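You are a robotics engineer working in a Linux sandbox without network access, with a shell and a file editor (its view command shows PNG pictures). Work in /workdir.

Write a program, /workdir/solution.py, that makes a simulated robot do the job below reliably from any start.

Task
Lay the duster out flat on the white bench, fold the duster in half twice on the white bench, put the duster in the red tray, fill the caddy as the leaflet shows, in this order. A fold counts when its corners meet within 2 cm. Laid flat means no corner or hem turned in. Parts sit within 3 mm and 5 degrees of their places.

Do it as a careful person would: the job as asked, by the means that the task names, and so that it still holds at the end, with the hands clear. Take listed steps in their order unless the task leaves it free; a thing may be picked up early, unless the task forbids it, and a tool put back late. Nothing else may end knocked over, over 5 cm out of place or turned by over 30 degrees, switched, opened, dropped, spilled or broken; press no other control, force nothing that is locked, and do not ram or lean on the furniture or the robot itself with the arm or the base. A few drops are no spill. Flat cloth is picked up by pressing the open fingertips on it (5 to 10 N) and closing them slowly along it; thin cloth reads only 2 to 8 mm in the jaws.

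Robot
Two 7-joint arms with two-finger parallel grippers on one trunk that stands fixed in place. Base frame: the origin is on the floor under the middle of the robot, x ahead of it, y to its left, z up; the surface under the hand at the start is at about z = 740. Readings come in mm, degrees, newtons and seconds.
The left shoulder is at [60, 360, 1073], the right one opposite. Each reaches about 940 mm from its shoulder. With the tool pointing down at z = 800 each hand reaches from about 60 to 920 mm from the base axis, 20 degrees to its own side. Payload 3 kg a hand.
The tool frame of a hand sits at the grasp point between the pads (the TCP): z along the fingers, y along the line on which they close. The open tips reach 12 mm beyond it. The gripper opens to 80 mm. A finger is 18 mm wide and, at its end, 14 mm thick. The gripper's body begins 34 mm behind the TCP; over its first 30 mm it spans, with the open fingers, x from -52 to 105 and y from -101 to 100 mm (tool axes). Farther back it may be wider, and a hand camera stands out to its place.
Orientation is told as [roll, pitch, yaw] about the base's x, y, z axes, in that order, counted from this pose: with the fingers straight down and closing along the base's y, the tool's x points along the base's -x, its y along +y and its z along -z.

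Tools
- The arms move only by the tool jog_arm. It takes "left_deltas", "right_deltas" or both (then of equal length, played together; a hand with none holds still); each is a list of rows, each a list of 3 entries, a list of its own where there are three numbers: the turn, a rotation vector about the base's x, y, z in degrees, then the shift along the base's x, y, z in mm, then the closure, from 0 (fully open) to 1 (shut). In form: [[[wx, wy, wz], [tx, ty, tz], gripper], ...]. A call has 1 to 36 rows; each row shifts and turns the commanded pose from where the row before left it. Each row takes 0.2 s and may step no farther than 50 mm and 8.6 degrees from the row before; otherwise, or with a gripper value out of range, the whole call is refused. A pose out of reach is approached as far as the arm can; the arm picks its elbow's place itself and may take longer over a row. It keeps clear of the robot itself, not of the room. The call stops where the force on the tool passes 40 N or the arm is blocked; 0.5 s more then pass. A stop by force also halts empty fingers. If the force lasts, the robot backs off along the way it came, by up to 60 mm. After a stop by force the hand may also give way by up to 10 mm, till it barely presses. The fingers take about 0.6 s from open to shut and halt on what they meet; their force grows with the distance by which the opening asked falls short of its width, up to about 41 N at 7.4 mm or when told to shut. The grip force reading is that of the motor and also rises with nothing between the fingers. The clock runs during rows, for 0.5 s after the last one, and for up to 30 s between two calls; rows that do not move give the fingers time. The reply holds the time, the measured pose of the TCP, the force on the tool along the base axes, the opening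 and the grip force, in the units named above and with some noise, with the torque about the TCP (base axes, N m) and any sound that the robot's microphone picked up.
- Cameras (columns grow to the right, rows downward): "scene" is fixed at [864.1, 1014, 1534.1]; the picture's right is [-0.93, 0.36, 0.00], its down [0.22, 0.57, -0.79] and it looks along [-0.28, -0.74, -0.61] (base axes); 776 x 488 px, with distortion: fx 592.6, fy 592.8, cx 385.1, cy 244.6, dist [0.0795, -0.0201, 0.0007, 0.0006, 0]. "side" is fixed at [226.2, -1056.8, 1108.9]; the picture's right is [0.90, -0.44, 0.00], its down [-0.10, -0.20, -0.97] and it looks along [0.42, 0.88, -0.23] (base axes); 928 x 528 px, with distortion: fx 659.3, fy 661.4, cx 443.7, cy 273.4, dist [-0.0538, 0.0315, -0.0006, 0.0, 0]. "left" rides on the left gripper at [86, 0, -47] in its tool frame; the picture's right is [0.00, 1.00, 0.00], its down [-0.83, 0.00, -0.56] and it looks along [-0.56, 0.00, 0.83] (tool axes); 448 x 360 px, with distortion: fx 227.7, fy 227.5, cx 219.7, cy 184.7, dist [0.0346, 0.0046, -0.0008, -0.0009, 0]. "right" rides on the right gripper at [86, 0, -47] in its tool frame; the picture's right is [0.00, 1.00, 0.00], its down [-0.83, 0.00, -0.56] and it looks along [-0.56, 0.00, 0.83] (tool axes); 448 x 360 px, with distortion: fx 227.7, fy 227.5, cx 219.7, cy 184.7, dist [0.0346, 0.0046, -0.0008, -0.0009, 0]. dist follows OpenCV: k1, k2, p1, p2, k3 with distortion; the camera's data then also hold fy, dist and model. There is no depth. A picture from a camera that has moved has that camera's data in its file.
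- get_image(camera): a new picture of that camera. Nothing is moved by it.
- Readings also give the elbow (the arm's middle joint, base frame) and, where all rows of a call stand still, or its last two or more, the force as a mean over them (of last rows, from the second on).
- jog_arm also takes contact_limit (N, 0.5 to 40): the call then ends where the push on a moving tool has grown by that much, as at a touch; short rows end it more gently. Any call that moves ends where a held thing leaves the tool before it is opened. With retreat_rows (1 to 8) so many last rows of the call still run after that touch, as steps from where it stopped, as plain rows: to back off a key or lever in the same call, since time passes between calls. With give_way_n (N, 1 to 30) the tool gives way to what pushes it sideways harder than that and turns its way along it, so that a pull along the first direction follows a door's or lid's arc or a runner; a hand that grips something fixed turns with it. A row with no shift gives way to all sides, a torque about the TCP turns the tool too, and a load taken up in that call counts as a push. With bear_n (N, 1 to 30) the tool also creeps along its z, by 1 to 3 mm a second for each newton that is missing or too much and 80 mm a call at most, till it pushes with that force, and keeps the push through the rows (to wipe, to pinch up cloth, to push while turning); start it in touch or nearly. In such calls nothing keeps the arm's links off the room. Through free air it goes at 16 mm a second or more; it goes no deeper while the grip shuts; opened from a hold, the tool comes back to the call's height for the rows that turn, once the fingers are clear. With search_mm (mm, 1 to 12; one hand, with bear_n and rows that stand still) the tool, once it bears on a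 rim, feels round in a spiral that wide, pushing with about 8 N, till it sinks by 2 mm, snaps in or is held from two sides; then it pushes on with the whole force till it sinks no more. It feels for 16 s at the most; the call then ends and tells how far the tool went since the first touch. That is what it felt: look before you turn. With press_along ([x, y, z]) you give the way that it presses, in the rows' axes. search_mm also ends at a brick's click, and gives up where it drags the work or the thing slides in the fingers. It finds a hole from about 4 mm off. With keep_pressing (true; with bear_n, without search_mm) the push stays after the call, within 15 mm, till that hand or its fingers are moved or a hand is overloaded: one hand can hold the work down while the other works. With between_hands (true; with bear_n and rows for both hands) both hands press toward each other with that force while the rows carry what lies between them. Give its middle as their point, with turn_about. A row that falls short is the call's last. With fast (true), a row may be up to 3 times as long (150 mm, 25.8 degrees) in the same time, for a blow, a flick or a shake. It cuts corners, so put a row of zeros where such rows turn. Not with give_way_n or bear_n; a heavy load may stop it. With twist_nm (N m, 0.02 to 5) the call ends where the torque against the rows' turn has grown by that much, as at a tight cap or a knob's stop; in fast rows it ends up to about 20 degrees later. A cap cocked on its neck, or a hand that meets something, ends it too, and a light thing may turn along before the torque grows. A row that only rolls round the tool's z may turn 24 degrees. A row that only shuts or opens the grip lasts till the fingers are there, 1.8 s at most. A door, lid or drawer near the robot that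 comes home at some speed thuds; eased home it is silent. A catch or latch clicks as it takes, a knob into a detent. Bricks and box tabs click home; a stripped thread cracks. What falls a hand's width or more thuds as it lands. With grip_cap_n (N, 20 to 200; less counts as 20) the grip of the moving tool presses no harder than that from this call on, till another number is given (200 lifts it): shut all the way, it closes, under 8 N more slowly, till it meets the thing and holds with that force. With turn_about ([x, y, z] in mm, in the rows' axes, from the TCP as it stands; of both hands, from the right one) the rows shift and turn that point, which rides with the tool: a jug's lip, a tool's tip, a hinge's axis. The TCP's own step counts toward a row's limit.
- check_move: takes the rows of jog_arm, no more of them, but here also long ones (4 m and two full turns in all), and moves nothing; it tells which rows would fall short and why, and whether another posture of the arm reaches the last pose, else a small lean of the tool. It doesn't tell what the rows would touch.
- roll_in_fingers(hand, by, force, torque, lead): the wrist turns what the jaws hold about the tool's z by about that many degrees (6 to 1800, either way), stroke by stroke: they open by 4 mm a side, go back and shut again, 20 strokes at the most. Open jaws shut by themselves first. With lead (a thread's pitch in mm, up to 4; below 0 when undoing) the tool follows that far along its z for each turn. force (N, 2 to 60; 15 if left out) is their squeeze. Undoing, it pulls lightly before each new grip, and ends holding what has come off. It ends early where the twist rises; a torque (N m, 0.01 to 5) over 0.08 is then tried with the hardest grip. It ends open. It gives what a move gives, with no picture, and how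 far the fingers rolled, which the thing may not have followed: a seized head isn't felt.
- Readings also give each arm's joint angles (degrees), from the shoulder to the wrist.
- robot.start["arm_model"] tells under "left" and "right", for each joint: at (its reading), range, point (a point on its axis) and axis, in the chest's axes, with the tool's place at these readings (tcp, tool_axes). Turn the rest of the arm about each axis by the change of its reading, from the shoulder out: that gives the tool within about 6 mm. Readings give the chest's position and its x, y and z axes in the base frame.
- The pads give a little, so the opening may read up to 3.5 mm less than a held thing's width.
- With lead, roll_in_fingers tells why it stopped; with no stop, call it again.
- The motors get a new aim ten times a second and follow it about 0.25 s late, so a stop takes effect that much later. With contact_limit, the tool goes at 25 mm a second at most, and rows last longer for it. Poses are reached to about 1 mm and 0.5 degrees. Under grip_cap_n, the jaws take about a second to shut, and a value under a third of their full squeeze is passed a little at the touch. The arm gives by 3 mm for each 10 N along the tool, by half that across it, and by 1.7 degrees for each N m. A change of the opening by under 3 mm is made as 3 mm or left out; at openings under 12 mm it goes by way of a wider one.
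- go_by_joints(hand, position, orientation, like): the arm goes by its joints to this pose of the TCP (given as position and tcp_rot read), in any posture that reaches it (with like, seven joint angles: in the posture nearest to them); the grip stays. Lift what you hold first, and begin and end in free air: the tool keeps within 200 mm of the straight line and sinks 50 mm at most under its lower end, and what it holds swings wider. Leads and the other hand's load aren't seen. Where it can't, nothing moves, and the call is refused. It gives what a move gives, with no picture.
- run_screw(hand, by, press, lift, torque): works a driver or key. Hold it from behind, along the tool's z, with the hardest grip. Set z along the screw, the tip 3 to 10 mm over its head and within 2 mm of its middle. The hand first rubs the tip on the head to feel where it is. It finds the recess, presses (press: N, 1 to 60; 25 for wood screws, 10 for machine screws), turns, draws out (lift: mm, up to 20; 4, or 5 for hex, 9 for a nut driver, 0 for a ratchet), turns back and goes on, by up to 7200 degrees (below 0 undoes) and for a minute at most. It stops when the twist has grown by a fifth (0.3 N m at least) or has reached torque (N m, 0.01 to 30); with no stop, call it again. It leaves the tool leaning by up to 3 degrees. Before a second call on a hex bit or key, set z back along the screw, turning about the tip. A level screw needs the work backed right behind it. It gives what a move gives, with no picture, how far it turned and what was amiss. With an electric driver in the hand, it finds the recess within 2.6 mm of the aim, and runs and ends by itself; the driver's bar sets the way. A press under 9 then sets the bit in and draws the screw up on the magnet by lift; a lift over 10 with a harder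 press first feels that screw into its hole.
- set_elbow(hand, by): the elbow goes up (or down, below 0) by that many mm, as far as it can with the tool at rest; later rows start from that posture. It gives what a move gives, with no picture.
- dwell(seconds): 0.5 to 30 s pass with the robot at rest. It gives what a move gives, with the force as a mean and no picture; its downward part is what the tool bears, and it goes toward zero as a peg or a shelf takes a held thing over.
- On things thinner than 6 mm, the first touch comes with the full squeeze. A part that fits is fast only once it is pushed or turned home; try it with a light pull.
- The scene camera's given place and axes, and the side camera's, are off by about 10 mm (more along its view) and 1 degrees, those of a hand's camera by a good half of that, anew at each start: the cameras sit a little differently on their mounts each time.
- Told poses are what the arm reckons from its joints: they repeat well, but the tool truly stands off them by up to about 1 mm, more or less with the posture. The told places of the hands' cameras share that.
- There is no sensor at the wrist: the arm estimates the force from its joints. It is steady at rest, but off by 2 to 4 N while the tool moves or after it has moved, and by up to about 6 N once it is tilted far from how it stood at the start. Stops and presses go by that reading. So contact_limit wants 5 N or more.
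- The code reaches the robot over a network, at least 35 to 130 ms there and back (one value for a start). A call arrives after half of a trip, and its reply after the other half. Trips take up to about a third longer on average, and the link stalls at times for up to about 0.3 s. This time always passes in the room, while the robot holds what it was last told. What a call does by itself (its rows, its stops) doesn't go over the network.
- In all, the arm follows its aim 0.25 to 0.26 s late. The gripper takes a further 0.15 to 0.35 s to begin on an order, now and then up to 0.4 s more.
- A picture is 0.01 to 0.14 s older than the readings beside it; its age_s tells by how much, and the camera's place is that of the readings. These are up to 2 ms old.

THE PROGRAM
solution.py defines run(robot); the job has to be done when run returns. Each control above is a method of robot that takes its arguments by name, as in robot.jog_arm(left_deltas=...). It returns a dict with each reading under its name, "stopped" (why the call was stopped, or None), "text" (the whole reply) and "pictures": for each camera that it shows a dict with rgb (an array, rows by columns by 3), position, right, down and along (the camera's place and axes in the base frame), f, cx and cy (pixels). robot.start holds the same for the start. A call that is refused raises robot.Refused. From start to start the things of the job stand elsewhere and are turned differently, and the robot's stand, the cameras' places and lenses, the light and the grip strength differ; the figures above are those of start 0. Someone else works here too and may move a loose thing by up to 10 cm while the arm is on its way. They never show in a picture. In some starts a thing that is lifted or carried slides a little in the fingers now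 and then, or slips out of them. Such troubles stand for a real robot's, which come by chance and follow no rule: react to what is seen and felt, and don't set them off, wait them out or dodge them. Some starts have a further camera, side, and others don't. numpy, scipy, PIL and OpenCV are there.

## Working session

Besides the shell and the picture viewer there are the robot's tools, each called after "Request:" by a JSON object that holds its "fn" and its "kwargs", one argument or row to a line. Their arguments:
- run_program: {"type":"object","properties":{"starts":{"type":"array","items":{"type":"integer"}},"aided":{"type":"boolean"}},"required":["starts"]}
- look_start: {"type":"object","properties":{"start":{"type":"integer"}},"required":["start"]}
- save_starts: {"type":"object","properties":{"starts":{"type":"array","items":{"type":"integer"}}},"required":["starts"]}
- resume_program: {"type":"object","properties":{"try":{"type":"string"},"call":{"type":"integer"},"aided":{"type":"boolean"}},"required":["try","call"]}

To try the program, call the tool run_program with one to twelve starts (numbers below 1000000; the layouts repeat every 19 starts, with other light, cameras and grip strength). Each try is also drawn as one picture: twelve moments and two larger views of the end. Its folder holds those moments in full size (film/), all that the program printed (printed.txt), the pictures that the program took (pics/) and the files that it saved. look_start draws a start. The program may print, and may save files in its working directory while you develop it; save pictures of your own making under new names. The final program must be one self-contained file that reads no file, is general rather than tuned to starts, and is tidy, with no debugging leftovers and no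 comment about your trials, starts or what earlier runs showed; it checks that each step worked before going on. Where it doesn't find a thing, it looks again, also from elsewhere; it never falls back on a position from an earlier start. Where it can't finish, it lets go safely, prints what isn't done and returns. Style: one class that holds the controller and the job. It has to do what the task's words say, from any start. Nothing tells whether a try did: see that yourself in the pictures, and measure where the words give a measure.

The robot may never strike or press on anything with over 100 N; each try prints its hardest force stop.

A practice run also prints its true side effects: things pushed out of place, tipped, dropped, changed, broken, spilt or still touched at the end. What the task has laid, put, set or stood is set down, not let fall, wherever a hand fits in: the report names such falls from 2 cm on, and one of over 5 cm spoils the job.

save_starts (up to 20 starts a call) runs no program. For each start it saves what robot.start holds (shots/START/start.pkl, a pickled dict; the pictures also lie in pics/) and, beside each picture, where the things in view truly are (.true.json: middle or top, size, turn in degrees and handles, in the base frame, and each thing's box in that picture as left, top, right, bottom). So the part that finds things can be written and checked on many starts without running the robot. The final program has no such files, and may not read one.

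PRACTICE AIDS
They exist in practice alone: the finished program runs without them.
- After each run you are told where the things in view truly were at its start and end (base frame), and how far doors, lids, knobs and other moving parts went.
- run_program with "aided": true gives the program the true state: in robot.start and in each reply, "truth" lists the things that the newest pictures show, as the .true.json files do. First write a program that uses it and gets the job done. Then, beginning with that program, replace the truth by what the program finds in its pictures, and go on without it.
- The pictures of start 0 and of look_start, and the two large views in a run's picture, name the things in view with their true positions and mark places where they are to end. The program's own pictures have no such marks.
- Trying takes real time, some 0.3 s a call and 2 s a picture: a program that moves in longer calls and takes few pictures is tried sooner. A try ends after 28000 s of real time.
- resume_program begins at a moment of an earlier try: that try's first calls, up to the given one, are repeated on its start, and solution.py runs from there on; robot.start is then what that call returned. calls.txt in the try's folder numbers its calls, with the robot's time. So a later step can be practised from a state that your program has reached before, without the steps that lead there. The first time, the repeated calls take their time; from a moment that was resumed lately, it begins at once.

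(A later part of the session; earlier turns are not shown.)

```bash
cd /workdir; cat src/a_head.py src/b_motion.py
```

```text
import math
from itertools import permutations, product, zip_longest

import cv2
import numpy as np
from scipy.optimize import least_squares
from scipy.spatial import cKDTree
from scipy.spatial.transform import Rotation

HANDS = ('left', 'right')
UP = np.array([0.0, 0.0, 1.0])
AHEAD = np.array([1.0, 0.0, 0.0])
ACROSS = np.array([0.0, 1.0, 0.0])
STILL = np.zeros(3)
FINGERS_DOWN = np.diag([-1.0, 1.0, -1.0])
SHOULDER = {'left': np.array([60.0, 360.0, 1073.0]), 'right': np.array([60.0, -360.0, 1073.0])}
MID_YAW = {'left': -45.0, 'right': 45.0}
CAMERA = np.array([86.0, 0.0, -47.0])
HAND_BOXES = [((-21, -102, -125), (21, 102, -34)), ((-53, -18, -110), (-21, 18, -46)),
              ((21, -17, -110), (110, 17, -49)), ((-70, -70, -230), (47, 70, -108))]
CLEAR_ROWS = 245
BENCH = 740.0
TOUCH = BENCH + 14.0
BENCH_DEPTH = 680.0
BENCH_WIDTH = 1180.0
SIDE = 333.0
SIZES = [(SIDE, SIDE), (SIDE, 165.0), (165.0, 165.0)]
VIEWS = [(470.0, 2.0), (380.0, 5.0), (310.0, 9.0)]
ONE_LAYER = 3.05
TWO_LAYERS = 4.3
FLOOR = 4.0
RIM = 34.0


def unit(v):
    v = np.asarray(v, float)
    return v / (np.linalg.norm(v, axis=-1, keepdims=True) + 1e-12)


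def at(p, z):
    return np.array([p[0], p[1], z], float)


def gap(a, b):
    return math.hypot(a[0] - b[0], a[1] - b[1])


def heading(v):
    return math.degrees(math.atan2(v[1], v[0]))


def ray(degrees):
    return np.array([math.cos(math.radians(degrees)), math.sin(math.radians(degrees)), 0.0])


def wrap(degrees, period=360.0):
    return (degrees + period / 2) % period - period / 2


def spin(vector):
    return Rotation.from_rotvec(np.array(vector, float), degrees=True).as_matrix()


def facing(out, lean=0.0):
    """Fingers down, the camera on the side `out`, the hand leaning that way by `lean`."""
    return tipped(spin((heading(out) - 180) * UP) @ FINGERS_DOWN, at(out, 0), lean)


def tipped(turn, way, degrees):
    """The hand's turn with its body leaning toward `way`."""
    return spin(np.cross(UP, unit(way)) * degrees) @ turn


def posed(points, pose):
    """Points of a thing that stands on the bench at pose (x, y, yaw)."""
    return points @ spin(pose[2] * UP).T + at(pose, BENCH)


def evenly(points, spacing):
    """Evenly spaced points, counter-clockwise, along a closed line in the plane."""
    if cv2.contourArea(points.astype(np.float32), True) < 0:
        points = points[::-1]
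    closed = np.vstack([points, points[:1]])
    run = np.r_[0, np.cumsum(np.linalg.norm(np.diff(closed, axis=0), axis=1))]
    marks = np.arange(spacing / 2, run[-1], spacing)
    return np.column_stack([np.interp(marks, run, closed[:, 0]), np.interp(marks, run, closed[:, 1]), np.zeros(len(marks))])


def tiers(top, *stack):
    """A thing made of tiers (height reached, length, breadth or 0 if round, tone) with the tone of its top.

    A tone is brightness, redness and yellowness against the bench. The result holds points that span the
    thing's hull, points that cover its skin, and marks: place, normal, tone and the area that each stands for."""
    hull, skin, marks, floor = [], [], [], 0.0
    for height, length, breadth, tone in stack:
        half = np.array([length, breadth or length, 0]) / 2
        if breadth:
            rim = [half * (x, y, 0) for x, y in ((1, 1), (-1, 1), (-1, -1), (1, -1))]
            faces = [(half * (ray(a) + ray(a + 90) * s), ray(a), abs(half @ ray(a + 90)) * 2 / 3) for a in range(0, 360, 90) for s in (-0.6, 0, 0.6)]
        else:
            rim = [half * ray(a) for a in range(0, 360, 15)]
            faces = [(half * ray(a), ray(a), length * math.pi / 12) for a in range(0, 360, 30)]
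        hull += [p + z * UP for p in rim for z in (floor, height)]
        count = max(1, round((height - floor) / 16))
        around = np.vstack([evenly(np.array(rim)[:, :2], 7 + length / 20), rim if breadth else rim[:1]])
        skin += [around + z * UP for z in np.linspace(height, floor, count, endpoint=False)]
        for z in floor + (np.arange(count) + 0.5) * (height - floor) / count:
            marks += [np.r_[p + z * UP, normal, tone, width * (height - floor) / count] for p, normal, width in faces]
        floor = height
    if length > 100:
        spots = [STILL] + [(x, y, 0) for x in np.linspace(-0.92, 0.92, 7) for y in (-0.88, 0, 0.88)]
    else:
        spots = [STILL] + [ray(a) * 0.55 for a in range(0, 360, 60)]
    lid = [np.r_[half * p + floor * UP, UP, top, 4 * half[0] * half[1] / len(spots)] for p in spots]
    skin += [around * share + floor * UP for share in ((0.25, 0.5, 0.75) if length > 100 else (0.4,))]
    return {'hull': np.array(hull), 'skin': np.vstack(skin), 'marks': np.array(lid + marks), 'height': floor,
            'round': not stack[0][2], 'girth': stack[0][1], 'neck': length}


def stance(thing, tip=STILL, seated=False):
    """The thing turned by `tip` and set on the bench or in its pocket, ringed by marks that must not look like it."""
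    turn = spin(tip)
    hull, marks = thing['hull'] @ turn.T, thing['marks'].copy()
    origin = -at((hull.max(0) + hull.min(0)) / 2, hull[:, 2].min() - FLOOR * seated)
    hull += origin
    marks[:, :3], marks[:, 3:6] = marks[:, :3] @ turn.T + origin, marks[:, 3:6] @ turn.T
    lit = np.maximum(marks[:, 5], 0) - thing['marks'][:, 5]
    marks[:, 6] += 0.5 * lit
    marks[:, 7:9] *= 1 + 0.3 * lit[:, None]
    marks = marks[marks[:, 2] >= RIM * seated]
    colour = np.hypot(marks[:, 7], marks[:, 8])
    tone = marks[np.argmax(colour + 0.1 * (marks[:, 5] > 0.7)), 6:9]
    outline = cv2.convexHull(hull[:, :2].astype(np.float32))[:, 0]
    outline = evenly(outline, cv2.arcLength(outline, True) / 20)
    outward = np.cross(unit(np.roll(outline, -1, 0) - np.roll(outline, 1, 0)), UP)
    ring = [np.r_[at(p + out * 9, hull[:, 2].max()), out, tone, -1] for p, out in zip(outline, outward)]
    upright = not np.any(tip)
    key = marks[np.hypot(marks[:, 0], marks[:, 1]) < 25]
    return dict(thing, hull=hull, skin=thing['skin'] @ turn.T + origin, marks=np.vstack([marks] + ring * (not seated)),
                key=key[::1 + len(key) // 14], turn=turn, origin=origin, upright=upright,
                yaws=[0] if upright and thing['round'] else range(0, 180 if upright else 360, 15))


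def leaflet():
    """The leaflet's leaning face about the orange disc in its plan view, with points that fill its bulk."""
    dark, paper, orange = (-1.3, 0, 0), (-0.05, 0.01, 0.02), (-0.6, 0.25, 0.22)
    spots = [(0, 35, orange), (-10, 35, orange), (10, 35, orange), (-214, 60, orange), (-57, 35, (-1.0, 0.22, 0.11)), (-228, 85, (-1.0, -0.08, -0.2))]
    spots += [(u, z, dark) for u, z in ((-75, 58), (-30, 58), (35, 58), (75, 58), (-75, 20), (75, 20), (-40, 99), (43, 99), (-160, 33))]
    spots += [(u, z, paper) for u, z in ((-95, 25), (-95, 90), (94, 25), (94, 90), (-40, 7), (50, 7), (-270, 15), (-125, 100))]
    marks = np.array([np.r_[u, 0.54 * z, z, 0, -0.88, 0.47, tone, 1] for u, z, tone in spots])
    face = [(u, 0.54 * z, z) for u in np.linspace(-312, 108, 22) for z in np.linspace(0, 265, 16)]
    prop = [(u, y, z) for u in (-312, 108) for y in np.linspace(0, 193, 9) for z in np.linspace(0, 265, 9) if y > 0.54 * z]
    return {'marks': marks, 'key': marks[:1], 'skin': np.array(face + prop), 'yaws': range(-120, -59, 5)}


REST = {'left': (np.array([420.0, 230.0, 1080.0]), facing(ACROSS)), 'right': (np.array([430.0, -450.0, 1080.0]), facing(-ACROSS))}
TRAY = stance(tiers((-0.5, 0.31, 0.16), (24, 243, 243, (-0.9, 0.33, 0.17))))
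TRAY_WALLS = TRAY['skin'][np.abs(TRAY['skin'][:, :2]).max(1) > 115]
CADDY = stance(tiers((-0.95, 0, -0.015), (34, 210, 128, (-1.5, 0, 0))))
LEAFLET = leaflet()
PARTS = {
    'loupe': tiers((-0.22, -0.048, -0.065), (40, 29, 0, (-0.55, 0, 0)), (58, 30, 0, (-1.25, 0, 0))),
    'can': tiers((-0.9, 0, 0), (64, 34, 0, (-1.05, -0.14, 0.04)), (76, 34, 0, (-0.9, -0.06, 0.02)),
                 (88, 34, 0, (-1.15, -0.16, 0.04)), (108, 30, 0, (-1.3, 0, 0))),
    'tube': tiers((0.2, 0, 0.01), (65, 26, 0, (-0.38, 0, 0.01)), (82, 26, 0, (-0.75, 0, 0)), (102, 27, 0, (-0.32, 0, 0.01))),
    'bottle': tiers((0.19, 0, 0.01), (82, 40, 0, (-0.9, -0.06, -0.16)), (105, 22, 0, (-0.4, 0, 0))),
    'pot': tiers((-0.24, 0.24, 0.24), (20, 44, 0, (-0.9, 0.2, 0.18)), (38, 44, 0, (-0.82, 0.1, 0.1)), (60, 45, 0, (-0.72, 0.26, 0.24))),
    'block': tiers((-0.68, 0.27, 0.15), (65, 44, 20, (-1.1, 0.24, 0.125))),
    'brush': tiers((-0.2, 0.08, 0.19), (66, 30, 16, (-0.72, 0.075, 0.23)), (82, 27, 10, (-0.75, 0.09, 0.24))),
}
POCKETS = {'loupe': (79.2, 34), 'can': (27.5, 34), 'tube': (-22.5, 34), 'bottle': (-76, 34),
           'brush': (70, -34), 'pot': (0, -33.5), 'block': (-70, -34)}
UPRIGHT = {name: stance(part) for name, part in PARTS.items()}
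LYING = {name: [stance(part, tip) for tip in [(0, 90, 0), (90, 0, 0)][:2 - part['round']]] for name, part in PARTS.items()}
SEATED = {name: stance(part, seated=True) for name, part in PARTS.items()}


class GiveUp(Exception):
    pass


class Job:
    def __init__(self, robot):
        self.robot = robot
        self.now = robot.start
        self.closure = {h: 0.0 if self.width(h) > 70 else 1 - self.width(h) / 80 for h in HANDS}
        self.mount = {h: np.zeros(6) for h in HANDS}
        self.things = {}
        self.misses = dict.fromkeys(PARTS, 0)
        self.near_edge = self.right_edge = self.zone = self.parking = self.tray_home = self.view = None
        self.last_hold, self.loose_side, self.widest, self.moves_left = None, -AHEAD, 0.0, 70
        self.draws = self.stale = self.fumbles = self.bite = 0
        self.luck = np.random.default_rng(0)

    def note(self, *words):
        pass


    # ---------------------------------------------------------------- motion

    def place(self, hand):
        return np.array(self.now[hand + '_position'], float)

    def turn(self, hand):
        return Rotation.from_euler('xyz', self.now[hand + '_tcp_rot'], degrees=True).as_matrix() @ FINGERS_DOWN

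    def width(self, hand):
        return float(self.now[hand + '_grip_width'])

    def load(self, hand):
        return float(self.now[hand + '_wrist_force'][2])

    def holds(self, hand):
        return self.closure[hand] > 0.99 and self.width(hand) > 0.8

    @staticmethod
    def split(hand, place, turn):
        """Tilt and yaw of a pose, the yaw counted so that the wrist never winds past its ends."""
        axis = np.cross(-UP, turn[:, 2])
        tilt = unit(axis) * math.degrees(math.atan2(np.linalg.norm(axis), -turn[2, 2]))
        middle = heading(place - SHOULDER[hand]) + MID_YAW[hand]
        return tilt, middle + wrap(heading(-(spin(-tilt) @ turn)[:, 0]) - middle)

    def wound(self, hand, place, turn):
        """How many degrees the wrist stands from the middle of its range at this pose."""
        return abs(self.split(hand, place, turn)[1] - heading(place - SHOULDER[hand]) - MID_YAW[hand])

    def rows(self, ways, step, swing=8.3):
        """Rows along straight legs through (place, turn, closure) marks; None keeps a value."""
        ways = {h: w if isinstance(w, list) else [w] for h, w in ways.items()}
        last = {h: (self.place(h), self.turn(h), self.closure[h]) for h in ways}
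        rows = {h: [] for h in ways}
        for marks in zip_longest(*ways.values(), fillvalue=()):
            legs, count = {}, 1
            for hand, mark in zip(ways, marks):
                start = last[hand]
                end = tuple(s if m is None else m for m, s in zip(mark + (None,) * 3, start))
                (tilt0, yaw0), (tilt1, yaw1) = self.split(hand, *start[:2]), self.split(hand, *end[:2])
                legs[hand] = (start, end, tilt0, yaw0, tilt1, yaw1)
                angle = math.hypot(np.linalg.norm(tilt1 - tilt0) + 0.3 * abs(yaw1 - yaw0), yaw1 - yaw0)
                count = max(count, math.ceil(np.linalg.norm(end[0] - start[0]) / step), math.ceil(angle / swing))
            for hand, (start, end, tilt0, yaw0, tilt1, yaw1) in legs.items():
                before = start[1]
                for share in np.arange(1, count + 1) / count:
                    turn = spin(tilt0 + (tilt1 - tilt0) * share) @ spin((yaw0 + (yaw1 - yaw0) * share) * UP) @ FINGERS_DOWN
                    rows[hand].append([Rotation.from_matrix(turn @ before.T).as_rotvec(degrees=True).tolist(),
                                       ((end[0] - start[0]) / count).tolist(),
                                       float(start[2] + (end[2] - start[2]) * share)])
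                    before = turn
                last[hand] = end
        return rows, last

    def jog(self, rows, **options):
        """Plays rows; tells whether they ran to their end."""
        for first in range(0, len(next(iter(rows.values()))), 36):
            part = {h: r[first:first + 36] for h, r in rows.items()}
            self.now = self.robot.jog_arm(**{h + '_deltas': r for h, r in part.items()}, **options)
            for hand, played in part.items():
                self.closure[hand] = played[-1][2]
            if self.now['stopped']:
                self.note('STOP', self.now['stopped'][:90], self.place(hand).round(), self.now[hand + '_wrist_force'])
                return False
        return True

    def move(self, ways, step=45.0, rest=0, **options):
        """Moves the hands together through their marks; tells whether they all arrived."""
        rows, goal = self.rows(ways, step)
        for hand in rows:
            rows[hand] += [[[0, 0, 0], [0, 0, 0], float(goal[hand][2])]] * rest
        if not self.jog(rows, **options):
            return False
        arrived = all(np.linalg.norm(self.place(h) - goal[h][0]) < 9 and
                      Rotation.from_matrix(self.turn(h) @ goal[h][1].T).magnitude() < 0.06 for h in rows)
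        self.note(*(() if arrived else ('SHORT', {h: (self.place(h).round().tolist(), goal[h][0].round().tolist()) for h in rows}, [t[t.find('row'):][:150] for t in self.now['text'].split('\n') if 'out of reach' in t])))
        return arrived

    def reachable(self, ways):
        rows = self.rows(ways, 300.0, 50.0)[0]
        try:
            text = self.robot.check_move(**{h + '_deltas': r[:36] for h, r in rows.items()})['text']
        except self.robot.Refused:
            return False
        self.note(*(('NOREACH', text[:170]) if 'fall short' in text else ()))
        return 'fall short' not in text

    def shift(self, steps, **options):
        return self.move({h: (self.place(h) + s,) for h, s in steps.items()}, **options)

    def jaws(self, widths, count=1, **options):
        return self.jog({h: [[[0, 0, 0], [0, 0, 0], 1 - w / 80]] * count for h, w in widths.items()}, **options)

    def risen(self, hand, level):
        return (at(self.place(hand), max(self.place(hand)[2], level)),)

    def unwind(self, hand):
        """Brings an arm whose elbow or wrist has wandered off back to its plain posture, at its resting place."""
        joints = self.now[hand + '_joint angles']
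        self.note(hand, 'joints', np.round(joints).tolist())
        if max(abs(joints[2]), abs(joints[4])) < 50:
            return
        place, turn = REST[hand]
        side = 1 if hand == 'right' else -1
        bearing, yaw = heading(place - SHOULDER[hand]), self.split(hand, place, turn)[1]
        self.move({hand: self.risen(hand, 1080)})
        try:
            self.now = self.robot.go_by_joints(hand=hand, position=place.tolist(),
                                               orientation=Rotation.from_matrix(turn @ FINGERS_DOWN).as_euler('xyz', degrees=True).tolist(),
                                               like=[side * bearing, -20, 0, 135, 0, 65, side * (bearing - yaw)])
        except self.robot.Refused:
            self.move({hand: REST[hand]})
        self.note(hand, 'unwound', np.round(self.now[hand + '_joint angles']).tolist())

    def skins(self, *left_out):
        return np.vstack([posed(thing['skin'], pose) for name, (thing, pose) in self.things.items() if name not in left_out])

    @staticmethod
    def clearance(place, turn, opening, points, fingers=1.0):
        """The least distance between a hand at this pose and these points or the bench; the fingers' is weighted."""
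        jaw = opening / 2
        boxes = HAND_BOXES + [((-9, -jaw - 15, -12), (9, jaw + 15, 12)), ((-11, -jaw - 25, -34), (11, jaw + 25, -12))]
        local = (points - place) @ turn
        local = local[np.abs(local).max(1) < 300]
        least = min(weight * np.linalg.norm(np.maximum(0, np.maximum(low - local, local - high)), axis=1).min(initial=100)
                    for (low, high), weight in zip(boxes, (1, 1, 1, 1, fingers, fingers)))
        return min(least, min(place[2] + np.minimum(low * turn[2], high * turn[2]).sum() for low, high in HAND_BOXES) - BENCH + 10)

    @staticmethod
    def in_range(hand, place, turn):
        return 260 < np.linalg.norm((place - 207 * turn[:, 2] - SHOULDER[hand])[:2]) < 786
```

```bash
cd /workdir; cat src/f_cloth.py
```

```text
    # ---------------------------------------------------------------- handling cloth

    @staticmethod
    def out_for(hand, place, closing):
        """The side for the camera, across the closing line, that leaves the wrist the most play."""
        out = np.cross(UP, unit(closing))
        return -out if out @ ray(heading(place - SHOULDER[hand]) + MID_YAW[hand]) > 0 else out

    def workable(self, hand, place, turn, opening=50):
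        return (self.in_range(hand, place, turn) and place[0] > self.near_edge + 8 and place[1] > self.right_edge + 8 and
                self.clearance(at(place, TOUCH), turn, opening, self.skins('tray')) > 12 and
                self.clearance(at(place, TOUCH + 3), turn, opening, posed(TRAY_WALLS, self.things['tray'][1])) > 3)

    def unhindered(self, ways):
        """Whether the hands keep clear of everything that stands on the bench along their (place, turn) marks."""
        standing = self.skins('tray')
        return all(self.clearance(start[0] + (end[0] - start[0]) * share, end[1], 40, standing) > 12
                   for way in ways.values() for start, end in zip(way, way[1:]) for share in (0.33, 0.67, 1))

    @staticmethod
    def descent(spots, opening=50):
        """The ways down to just over each hand's (place, turn, drift)."""
        return {h: [(at(place + at(turn[:, 0], 0) * 25 * (len(spots) - 1), 930), turn, 1 - opening / 80), (at(place, 830),), (place + (TOUCH + 24) * UP,)]
                for h, (place, turn, _) in spots.items()}

    def press(self, spots, opening, push):
        """Brings the fingertips down on the cloth until they bear on it; tells whether they got there."""
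        self.move({h: self.risen(h, 930) for h in spots})
        if not self.move(self.descent(spots, opening), rest=2):
            return False
        wanted = {h: np.clip(self.load(h), -5, 5) + push for h in spots}
        self.move({h: [(place + (TOUCH + z) * UP,) for z in (7, 3, 0, -push / 5)] for h, (place, _, _) in spots.items()}, 9, rest=2)
        for _ in range(4):
            self.note('press', {h: (float(self.place(h)[2]), float(round(self.load(h) - wanted[h], 1))) for h in spots})
            if all(abs(self.load(h) - wanted[h]) < 2.5 for h in spots):
                break
            self.shift({h: UP * np.clip(0.38 * (self.load(h) - wanted[h]), -3, 2.5) for h in spots}, rest=2)
        return True

    def pinch(self, spots, singly=(), least=0.8):
        """Presses the open fingertips on the cloth and gathers it; each tool goes along its drift while it shuts.

        The hands in `singly` have to take one layer only, and all at least the width `least`. After a failure
        the next bite is made to differ."""
        self.fumbles += 1
        if not self.press(spots, 50, 8):
            return False
        self.jog({h: [[[0, 0, 0], (drift / 6 * (k < 7)).tolist(), min(1.0, 0.375 + k / 9.6)] for k in range(1, 10)]
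                  for h, (_, _, drift) in spots.items()})
        if max(self.width(h) for h in spots) > 5:
            self.jaws(dict.fromkeys(spots, 0))
        self.move({h: (self.place(h) + 20 * UP, None, 1.0) for h in spots}, rest=1)
        self.note('pinched', {h: self.width(h) for h in spots}, singly)
        thick = any(self.width(h) > ONE_LAYER for h in singly)
        if all(self.width(h) > least for h in spots) and not thick:
            self.fumbles, self.bite = 0, 0
            return True
        self.bite += 3 * (self.bite < 8)
        self.stale += thick
        self.shift({h: -12 * UP for h in spots})
        self.let_go({h: -drift for h, (_, _, drift) in spots.items()})
        return False

    def smooth(self, corner, outward, dent):
        """Holds the cloth down with one finger while the other sweeps outward over a corner."""
        depth = np.clip(2 * dent + 28, 48, 78)
        opening = min(80.0, depth + 10)
        for veer in (0, 30, -30):
            way = ray(heading(outward) + veer)
            place = corner - way * depth
            spots = {'right': (place, tipped(facing(self.out_for('right', place, way)), way, -self.spare), STILL)}
            if (self.workable('right', place + way * opening / 2, spots['right'][1], opening) and self.in_range('right', *spots['right'][:2]) and
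                    self.reachable(self.descent(spots, 0))):
                self.note('smooth', corner.round(), round(dent, 1), veer)
                if self.press(spots, 0, 6):
                    step = self.turn('right')[:, 1] * np.sign(self.turn('right')[:, 1] @ way) * opening / 16
                    self.jog({'right': [[[0, 0, 0], (step * (1 < k < 10)).tolist(), 1 - opening / 80 * min(1, k / 8)] for k in range(1, 11)]})
                return self.shift({'right': 60 * UP})

    def let_go(self, drifts, opening=44.0):
        self.jog({h: [[[0, 0, 0], (drift / 4 * (k < 5)).tolist(), 1 - opening / 80 * min(1, k / 4)] for k in range(1, 7)]
                  for h, drift in drifts.items()})
        self.shift({h: 70 * UP for h in drifts})

    @staticmethod
    def line(left, right):
        """The middle, course and span of the line from the right hand to the left."""
        return (left + right) / 2, 100 + wrap(heading(left - right) - 100), gap(left, right)

    def carriage(self, left, right, stations, lean):
        """The ways that take both hands from these places through (middle, course, span) stations, cloth unstrained."""
        ways, last = {h: [] for h in HANDS}, self.line(left, right)
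        for station in stations:
            for share in np.linspace(0, 1, 2 + int(abs(station[1] - last[1]) / 14))[1:]:
                middle, course, span = (a + (b - a) * share for a, b in zip(last, station))
                for hand, out in zip(HANDS, (ray(course), -ray(course))):
                    ways[hand].append((middle + out * span / 2, facing(out, lean)))
            last = station
        return ways

    def carry(self, stations, lean, step):
        done = self.move(self.carriage(self.place('left'), self.place('right'), stations, lean), step)
        return done and all(self.holds(h) for h in HANDS)

    def can_carry(self, spots, stations, lean):
        ways = self.carriage(spots['left'][0], spots['right'][0], stations, lean)
        return self.reachable({h: down + ways[h] for h, down in self.descent(spots).items()})

    def trail(self, hand, top=1215.0):
        """Lets the duster hang from one hand and draws it over the bench, so that a corner trails."""
        here = self.place(hand)
        if hand == 'right' and gap(self.things['tray'][1], self.parking) < 40:
            start, end, out = self.zone + (-125, 135, 0), np.array([self.zone[0] + 105, self.right_edge + 60, 0]), ray(-50)
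        else:
            start, end, out = self.zone + (-110, 60, 0), self.zone + (90, 90, 0), ACROSS if hand == 'left' else -ACROSS
        aside = at((here[0], min(here[1], self.zone[1] + 10)), max(here[2], 830))
        self.move({hand: [(aside,), (at(start + (40, -60, 0), top - 70), facing(out)), (at(start, top),)]}, rest=1)
        self.move({hand: [(at(start + (end - start) * share, z),) for share, z in ((0.05, top - 40), (0.4, top - 150), (0.88, 830), (1, 772))]}, 38)
        self.let_go({hand: STILL})
        return end

    def set_down(self):
        """Lays the duster on the bench with one hand after a two-handed carry has gone wrong."""
        holder = next((h for h in ('right', 'left') if self.holds(h)), None)
        self.note('set_down', holder)
        for hand in HANDS:
            if hand != holder:
                self.jaws({hand: 50}, 2)
                self.move({hand: [self.risen(hand, 1000), REST[hand]]})
        if holder:
            self.trail(holder, 1130.0)

    # ---------------------------------------------------------------- laying the duster flat

    def draw_out(self, outline, last_hold):
        """Lifts the duster by the tip that lies farthest from `last_hold`; returns where it was let go, or None."""
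        middle, holds = outline.mean(0), []
        for index in range(0, len(outline), 3):
            inward = unit(outline[np.linalg.norm(outline - outline[index], axis=1) < 60].mean(0) - outline[index] +
                          np.cross(UP, outline[(index + 8) % len(outline)] - outline[index - 8]) * 0.2)
            place = outline[index] + inward * (18 if self.fumbles % 2 else 40)
            if self.depth_in(outline, place + inward * 20) > 5:
                tip = outline[index]
                worth = gap(tip, middle) + 0.3 * (middle[1] - tip[1]) if last_hold is None else gap(tip, last_hold)
                holds.append((worth + self.luck.uniform(0, 4 + 25 * self.fumbles), place, facing(self.out_for('right', place, inward)), inward * 25))
        for _, *spot in sorted(holds, key=lambda hold: -hold[0]):
            if self.workable('right', *spot[:2]) and self.reachable(self.descent({'right': spot})):
                self.note('draw_out', spot[0].round())
                return self.trail('right') if self.pinch({'right': spot}) else None
        return None

    def hand_spots(self, ends, inward):
        """The ways in which both hands can take hold at the left and right (point, margin, inset) ends of a line."""
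        out, choices = unit(ends[0][0] - ends[1][0]), []
        for hand, (point, margin, inset, *_), way in zip(HANDS, ends, (out, -out)):
            place = point - way * margin + inward * inset
            turns = [facing(way, lean) for lean in ((10, 0, 20, 26) if gap(ends[0][0], ends[1][0]) - ends[0][1] - ends[1][1] > 205 else (20,))]
            choices.append([(place, turn, inward * 25) for turn in turns if self.workable(hand, place, turn)])
        return [dict(zip(HANDS, pair)) for pair in product(choices[0], choices[1][:1])]

    def inset(self):
        """How far inside a hem the hand takes hold; farther after a miss."""
        return 4 + self.bite

    def whole_hems(self, outline):
        """Pairs of square corners that have a whole hem between them, each with its worth."""
        spread = self.spread(outline)
        corners = [c for c in self.corners(outline) if 62 < c['angle'] < 118 and spread > 0.55]
        for a, b in permutations(corners, 2):
            length, course = gap(a['tip'], b['tip']), heading(b['tip'] - a['tip'])
            between = np.roll(outline, -a['index'], 0)[:(b['index'] - a['index']) % len(outline)]
            skew = abs(wrap(heading(a['on']) - course)), abs(wrap(heading(-b['back']) - course))
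            if SIDE - 50 < length < SIDE + 15 and max(skew) < 25 and np.abs(np.cross(ray(course), between - a['tip'])[:, 2]).max() < 32:
                flaws = sum(abs(c['angle'] - 90) / 2 + max(0, 70 - c['run']) / 4 + c['blunt'] for c in (a, b))
                inward = ray(course + 90)
                worth = 58 + 120 * max(0.0, spread - 0.7) - abs(length - SIDE) / 2 - sum(skew) / 2 - flaws + 10 * (inward[0] - 1)
                for margin in (13, 45):
                    yield worth + self.luck.uniform(0, 14) - margin / 2, [(c['tip'], margin, self.inset(), False) for c in (a, b)], inward

    def part_hems(self, outline):
        """Long straight edges that trailed when the duster was last laid; of two layers only one may be taken."""
        square, pointed = (20, self.inset() + 2, self.spread(outline) < 0.7), (25, 8, False)
        for corner in self.corners(outline):
            for way in (-1, 1):
                run, along, _ = self.straight(outline, corner['index'], way, SIDE + 40, 10)
                inward = np.cross(UP, along * way)
                for length in np.arange(min(run, SIDE), 175 + square[0], -25.0) if inward[0] > 0.2 and run < SIDE + 25 else ():
                    last = corner['tip'] + along * length
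                    holds = (pointed if corner['angle'] < 65 else square,
                             square if self.depth_in(outline, last - along * 45 + inward * 75) > 0 else pointed)
                    if square in holds:
                        yield length - 25 * along[1] + self.luck.uniform(0, 15 * self.fumbles), [(corner['tip'],) + holds[0], (last,) + holds[1]], inward

    def flanks(self, outline, head):
        """The head of the drawn-out duster, paired with spots where its sides bulge most."""
        head = outline[np.argmax(outline @ unit(head - outline.mean(0)))]
        axis = unit(outline.mean(0) - head)
        for point in outline[::3]:
            if 250 < gap(point, head) < 335:
                off = np.cross(axis, point - head)[2]
                inward = np.cross(unit(point - head), UP) * np.sign(off)
                if self.depth_in(outline, point + unit(head - point) * 15 + inward * 35) > 5:
                    yield abs(off) + gap(point, head) / 10, [(head, 40, 0, False), (point, 15, 9, False)], inward

    def far_ends(self, outline):
        """Pairs of spots of the duster that lie far apart."""
        points = outline[::4]
        apart = np.triu(np.linalg.norm(points[:, None] - points[None], axis=2))
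        for flat in np.argsort(-apart, axis=None)[:1500:3]:
            a, b = points[flat // len(points)], points[flat % len(points)]
            inside = min(self.depth_in(outline, p + unit(q - p) * 40) for p, q in ((a, b), (b, a)))
            if gap(a, b) > 270 and inside > 7:
                yield gap(a, b) + min(inside, 16), [(a, 40, 0, False), (b, 40, 0, False)], STILL

    def lay_route(self, span, reach):
        """Stations that draw the hanging duster over the bench's near edge and lay it down, and the hands' lean."""
        end = self.zone[0] + reach
        begin = max(end - 430, 265)
        marks = [(begin, 1110), (begin + 25, 1010), (end - 105, 835), (end - 12, 784), (end + 3, 777), (end, TOUCH + 7)]
        for shift, lean in product((0, 20, -20, 35), (10, 20) if span > 205 else (20,)):
            y = self.zone[1] + shift - max(0.0, span - SIDE + 26) / 2
            way = [(np.array([x, y + span / 2, z]), facing(ACROSS, lean)) for x, z in marks]
            if self.workable('left', way[-1][0] + 8 * AHEAD, way[-1][1]) and self.unhindered({'left': way}):
                break
        else:
            y, lean = self.zone[1] + SIDE / 2 - 13 - max(span, 260) / 2, 20
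        return [(np.array([x, y, z]), 90, span) for x, z in marks], lean

    def lay_out(self, holds, kind):
        """Lifts the duster in both hands by the best of these holds and lays it out; tells whether one was tried."""
        checks, reach = 0, 100 if kind == 'ends' else SIDE / 2 - 30
        for worth, ends, inward in sorted(holds, key=lambda hold: -hold[0]):
            ends = ends if 25 < heading(ends[0][0] - ends[1][0]) % 360 < 205 else ends[::-1]
            choices = self.hand_spots(ends, inward) if worth > 0 and checks < 6 else []
            if not choices:
                continue
            spots = choices[0]
            middle, course, span = self.line(spots['left'][0], spots['right'][0])
            lift = [(at(middle + (self.zone - middle) * 0.4, 900), course, span), (at(self.zone - 60 * AHEAD, 1110), 90, span)]
            route, lean = self.lay_route(span, reach)
            checks += 1
            if not self.can_carry(spots, lift + route[:3] + route[-1:], lean):
                continue
            self.note('DO', kind, round(worth), [(e[0][:2].round().tolist(),) + e[1:3] for e in ends], 'lean', lean)
            if self.pinch(spots, [h for h, end in zip(HANDS, ends) if end[3]]):
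                if self.carry(lift, lean, 45) and self.carry(*self.lay_route(self.take_up_slack(kind, ends), reach), 32):
                    self.laid(kind, ends)
                    self.let_go({h: 12 * AHEAD for h in HANDS})
                else:
                    self.set_down()
            return True
        return False

    def take_up_slack(self, kind, ends):
        """The span at which the hands lay the duster; unless they hold a whole hem, it is felt out."""
        left, right = self.place('left'), self.place('right')
        if kind == 'hem':
            return SIDE - 4 - ends[0][1] - ends[1][1]
        pull = unit(left - right) * max(0.0, (400 if kind == 'ends' else SIDE + 5 - ends[0][1] - ends[1][1]) - gap(left, right)) / 2
        if np.linalg.norm(pull) > 3:
            self.shift({'left': pull, 'right': -pull}, step=5, contact_limit=5)
        self.note('stretched', round(gap(self.place('left'), self.place('right'))))
        return gap(self.place('left'), self.place('right')) - (6 if self.now['stopped'] else 0)

    def open_up(self, outline):
        """Makes the one move that best works the duster open; returns where it then lies."""
        spread = self.spread(outline)
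        if not self.fumbles:
            self.stale = self.stale + 1 if spread < min(self.widest + 0.04, 0.8) else 0
        self.widest = max(self.widest, spread)
        self.note('spread %.2f' % spread, 'stale', self.stale, 'draws', self.draws, 'fumbles', self.fumbles)
        if self.fumbles > 5:
            tried = False
        elif self.draws:
            long = np.linalg.norm(outline - self.last_hold, axis=1).max() > 390
            tried = (self.draws > 1 or long) and (self.lay_out(self.flanks(outline, self.last_hold), 'ends') or
                                                  self.lay_out(self.far_ends(outline), 'ends'))
        else:
            tried = spread > 0.38 and self.stale < 2 and (self.lay_out(self.whole_hems(outline), 'hem') or
                                                          self.lay_out(self.part_hems(outline), 'edge') or
                                                          self.lay_out(self.far_ends(outline), 'ends'))
        if not tried:
            end = self.draw_out(outline, self.last_hold)
            if end is not None:
                self.last_hold, self.draws, self.widest = end, self.draws + 1, 0.0
                return self.zone - 70 * ACROSS
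        elif not self.fumbles:
            self.last_hold, self.draws = self.zone + 250 * AHEAD, 0
            return self.zone
        return outline.mean(0)

    # ---------------------------------------------------------------- folding and stowing

    def fold(self, spots, goals, tilt, least=0.8):
        """Takes hold of an edge and carries each hand in an arc to its goal; tells whether it was tried."""
        def arc(hand, start):
            way = goals[hand] - at(start, 0)
            return [(at(start + way * share, TOUCH + rise), tipped(spots[hand][1], way, tilt * max(0.0, 2 * share - 1))) for share, rise in self.arc]

        arcs = {h: arc(h, spots[h][0]) for h in spots}
        if not self.unhindered(arcs) or not self.reachable({h: down + arcs[h] for h, down in self.descent(spots).items()}):
            return False
        self.note('FOLDING', len(spots), 'tilt', tilt, {h: g[:2].round().tolist() for h, g in goals.items()})
        if self.pinch(spots, least=least):
            if self.move({h: arc(h, self.place(h)) for h in spots}, 22) and all(self.holds(h) for h in spots):
                self.let_go({h: unit(drift) * 8 for h, (_, _, drift) in spots.items()}, 36)
            else:
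                self.set_down()
        return True

    @staticmethod
    def side_first(box, way):
        """The box's corners, counter-clockwise, beginning with the side that faces `way`."""
        return np.roll(box, -np.argmax((box + np.roll(box, -1, 0)) @ way), 0)

    def first_fold(self, square):
        """Lays one hem on the opposite one with both hands; returns where the duster should then lie, if it was tried."""
        for margin, way, tilt in product((13, 35, 55), (1, -1), (self.tilt, 0)):
            box = self.side_first(square, way * AHEAD)
            held, goals = (box[[1, 0]], box[[2, 3]]) if way > 0 else (box[[0, 1]], box[[3, 2]])
            inward, along = unit(goals.sum(0) - held.sum(0)), unit(goals[0] - goals[1])
            goals = goals - inward * (self.inset() + self.short[0]) + [-along * margin, along * 13]
            for spots in self.hand_spots([(held[0], margin, self.inset()), (held[1], 13, self.inset())], inward):
                self.note('fold1', way, margin, self.inset(), 'lean %.0f' % np.linalg.norm(self.split('left', *spots['left'][:2])[0]))
                if self.fold(spots, dict(zip(HANDS, goals)), tilt):
                    self.loose_side = inward
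                    return square.mean(0) + inward * SIDE / 4
        return None

    def second_fold(self, half):
        """Lays the right end on the left one with the right hand; returns where the packet should lie, if it was tried."""
        near_right, far_right, far_left, near_left = self.side_first(half, -ACROSS)
        start, end = (near_right + far_right) / 2, (near_left + far_left) / 2
        inward, inset = unit(end - start), self.inset() + self.deeper
        place = start + inward * inset
        self.note('fold2', inset, 'dip', self.dip)
        spot = place, tipped(facing(self.out_for('right', place, inward)), -inward, self.dip), inward * 25
        tried = any(self.fold({'right': spot}, {'right': end - inward * (inset + self.short[1])}, tilt, TWO_LAYERS) for tilt in (self.tilt, 0))
        return half.mean(0) + inward * SIDE / 4 if tried else None

    def tidy(self, near, folds, level=0.0):
        """Looks at the duster and smooths its corners; returns its outline and, if it lies well with so many folds, its corners."""
        distance, height = VIEWS[folds]
        for rounds in range(3):
            outline = self.see_duster(near, distance, height + level)
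            box = self.frame(outline)
            if box is None:
                return outline, None
            (sides, dents), creases = self.flaws(outline, box, folds), self.creases(outline, height + level)
            self.note('sheet', box[:, :2].round().astype(int).tolist(), 'folds', folds, 'round', rounds, sides.round(), dents.round(1), 'creases', creases)
            if np.abs(sides).max() > 26 or dents.max() > 32:
                return outline, None
            if folds:
                rough = np.argsort(-box @ (self.loose_side + ACROSS * (folds - 1)))[:3 - folds] if not rounds and not self.fumbles else ()
            else:
                rough = np.flatnonzero(dents > 6 + 3 * rounds) if rounds < 2 else ()
            if not len(rough):
                break
            for k in rough:
                self.smooth(box[k] + level * UP, unit(box[k] - box[k - 1]) + unit(box[k] - box[k - 3]), dents[k])
            near = box.mean(0)
        good = np.abs(sides).max() < 11 and dents.max() < 13 and (not folds or creases < self.crease_limit[folds])
        return outline, box if good else None

    def fold_duster(self, near):
        """Looks and makes one move, over and over, until the duster has been laid flat and folded twice; returns its corners."""
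        folds, self.draws, self.widest, self.last_hold = 0, 0, 0.0, None
        while self.moves_left:
            outline, shape = self.tidy(near, folds)
            if shape is not None and folds == 2:
                return shape
            self.moves_left -= 1
            near = None if shape is None or self.fumbles > 3 else (self.first_fold, self.second_fold)[folds](shape)
            if near is None:
                folds, near = 0, self.open_up(outline)
            elif self.fumbles:
                near = outline.mean(0)
            else:
                folds, self.draws, self.widest = folds + 1, 0, 0.0
        raise GiveUp('the duster could not be laid flat and folded')

    def draw_in(self, packet):
        """Draws the packet by its last fold over the tray's rim and into it."""
        spine = self.side_first(packet, -ACROSS)[:2].mean(0)
        inward = unit(packet.mean(0) - spine)
        place = spine + inward * (self.inset() + self.spine)
        turn = facing(self.out_for('right', place, inward))
        self.note('draw_in', self.inset() + self.spine, self.stow_route[0])
        if not self.workable('right', place, turn) or not self.pinch({'right': (place, turn, inward * 25)}):
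            return
        end, turn = at(self.things['tray'][1], 0) - ACROSS * (60 - self.spine), facing(self.out_for('right', place, ACROSS))
        route = [(at(end + back * ACROSS, z), turn) for back, z in self.stow_route if back < place[1] - end[1] or not back]
        self.move({'right': [(at(self.place('right') - 20 * ACROSS, route[0][0][2]),)] + route}, 18)
        self.let_go({'right': -ACROSS * 4}, 32)

    def stow(self, packet):
        """Brings the tray beside the packet and lays the packet in it; tells whether it lies there well folded."""
        self.slide_tray(np.array([packet.mean(0)[0], self.parking[1], 0]))
        for _ in range(4):
            self.draw_in(packet)
            outline, packet = self.tidy(packet.mean(0), 2) if self.fumbles else self.tidy(self.things['tray'][1], 2, FLOOR)
            if packet is None or np.abs(outline - at(self.things['tray'][1], 0)).max() < 116:
                return packet is not None
        return False
```

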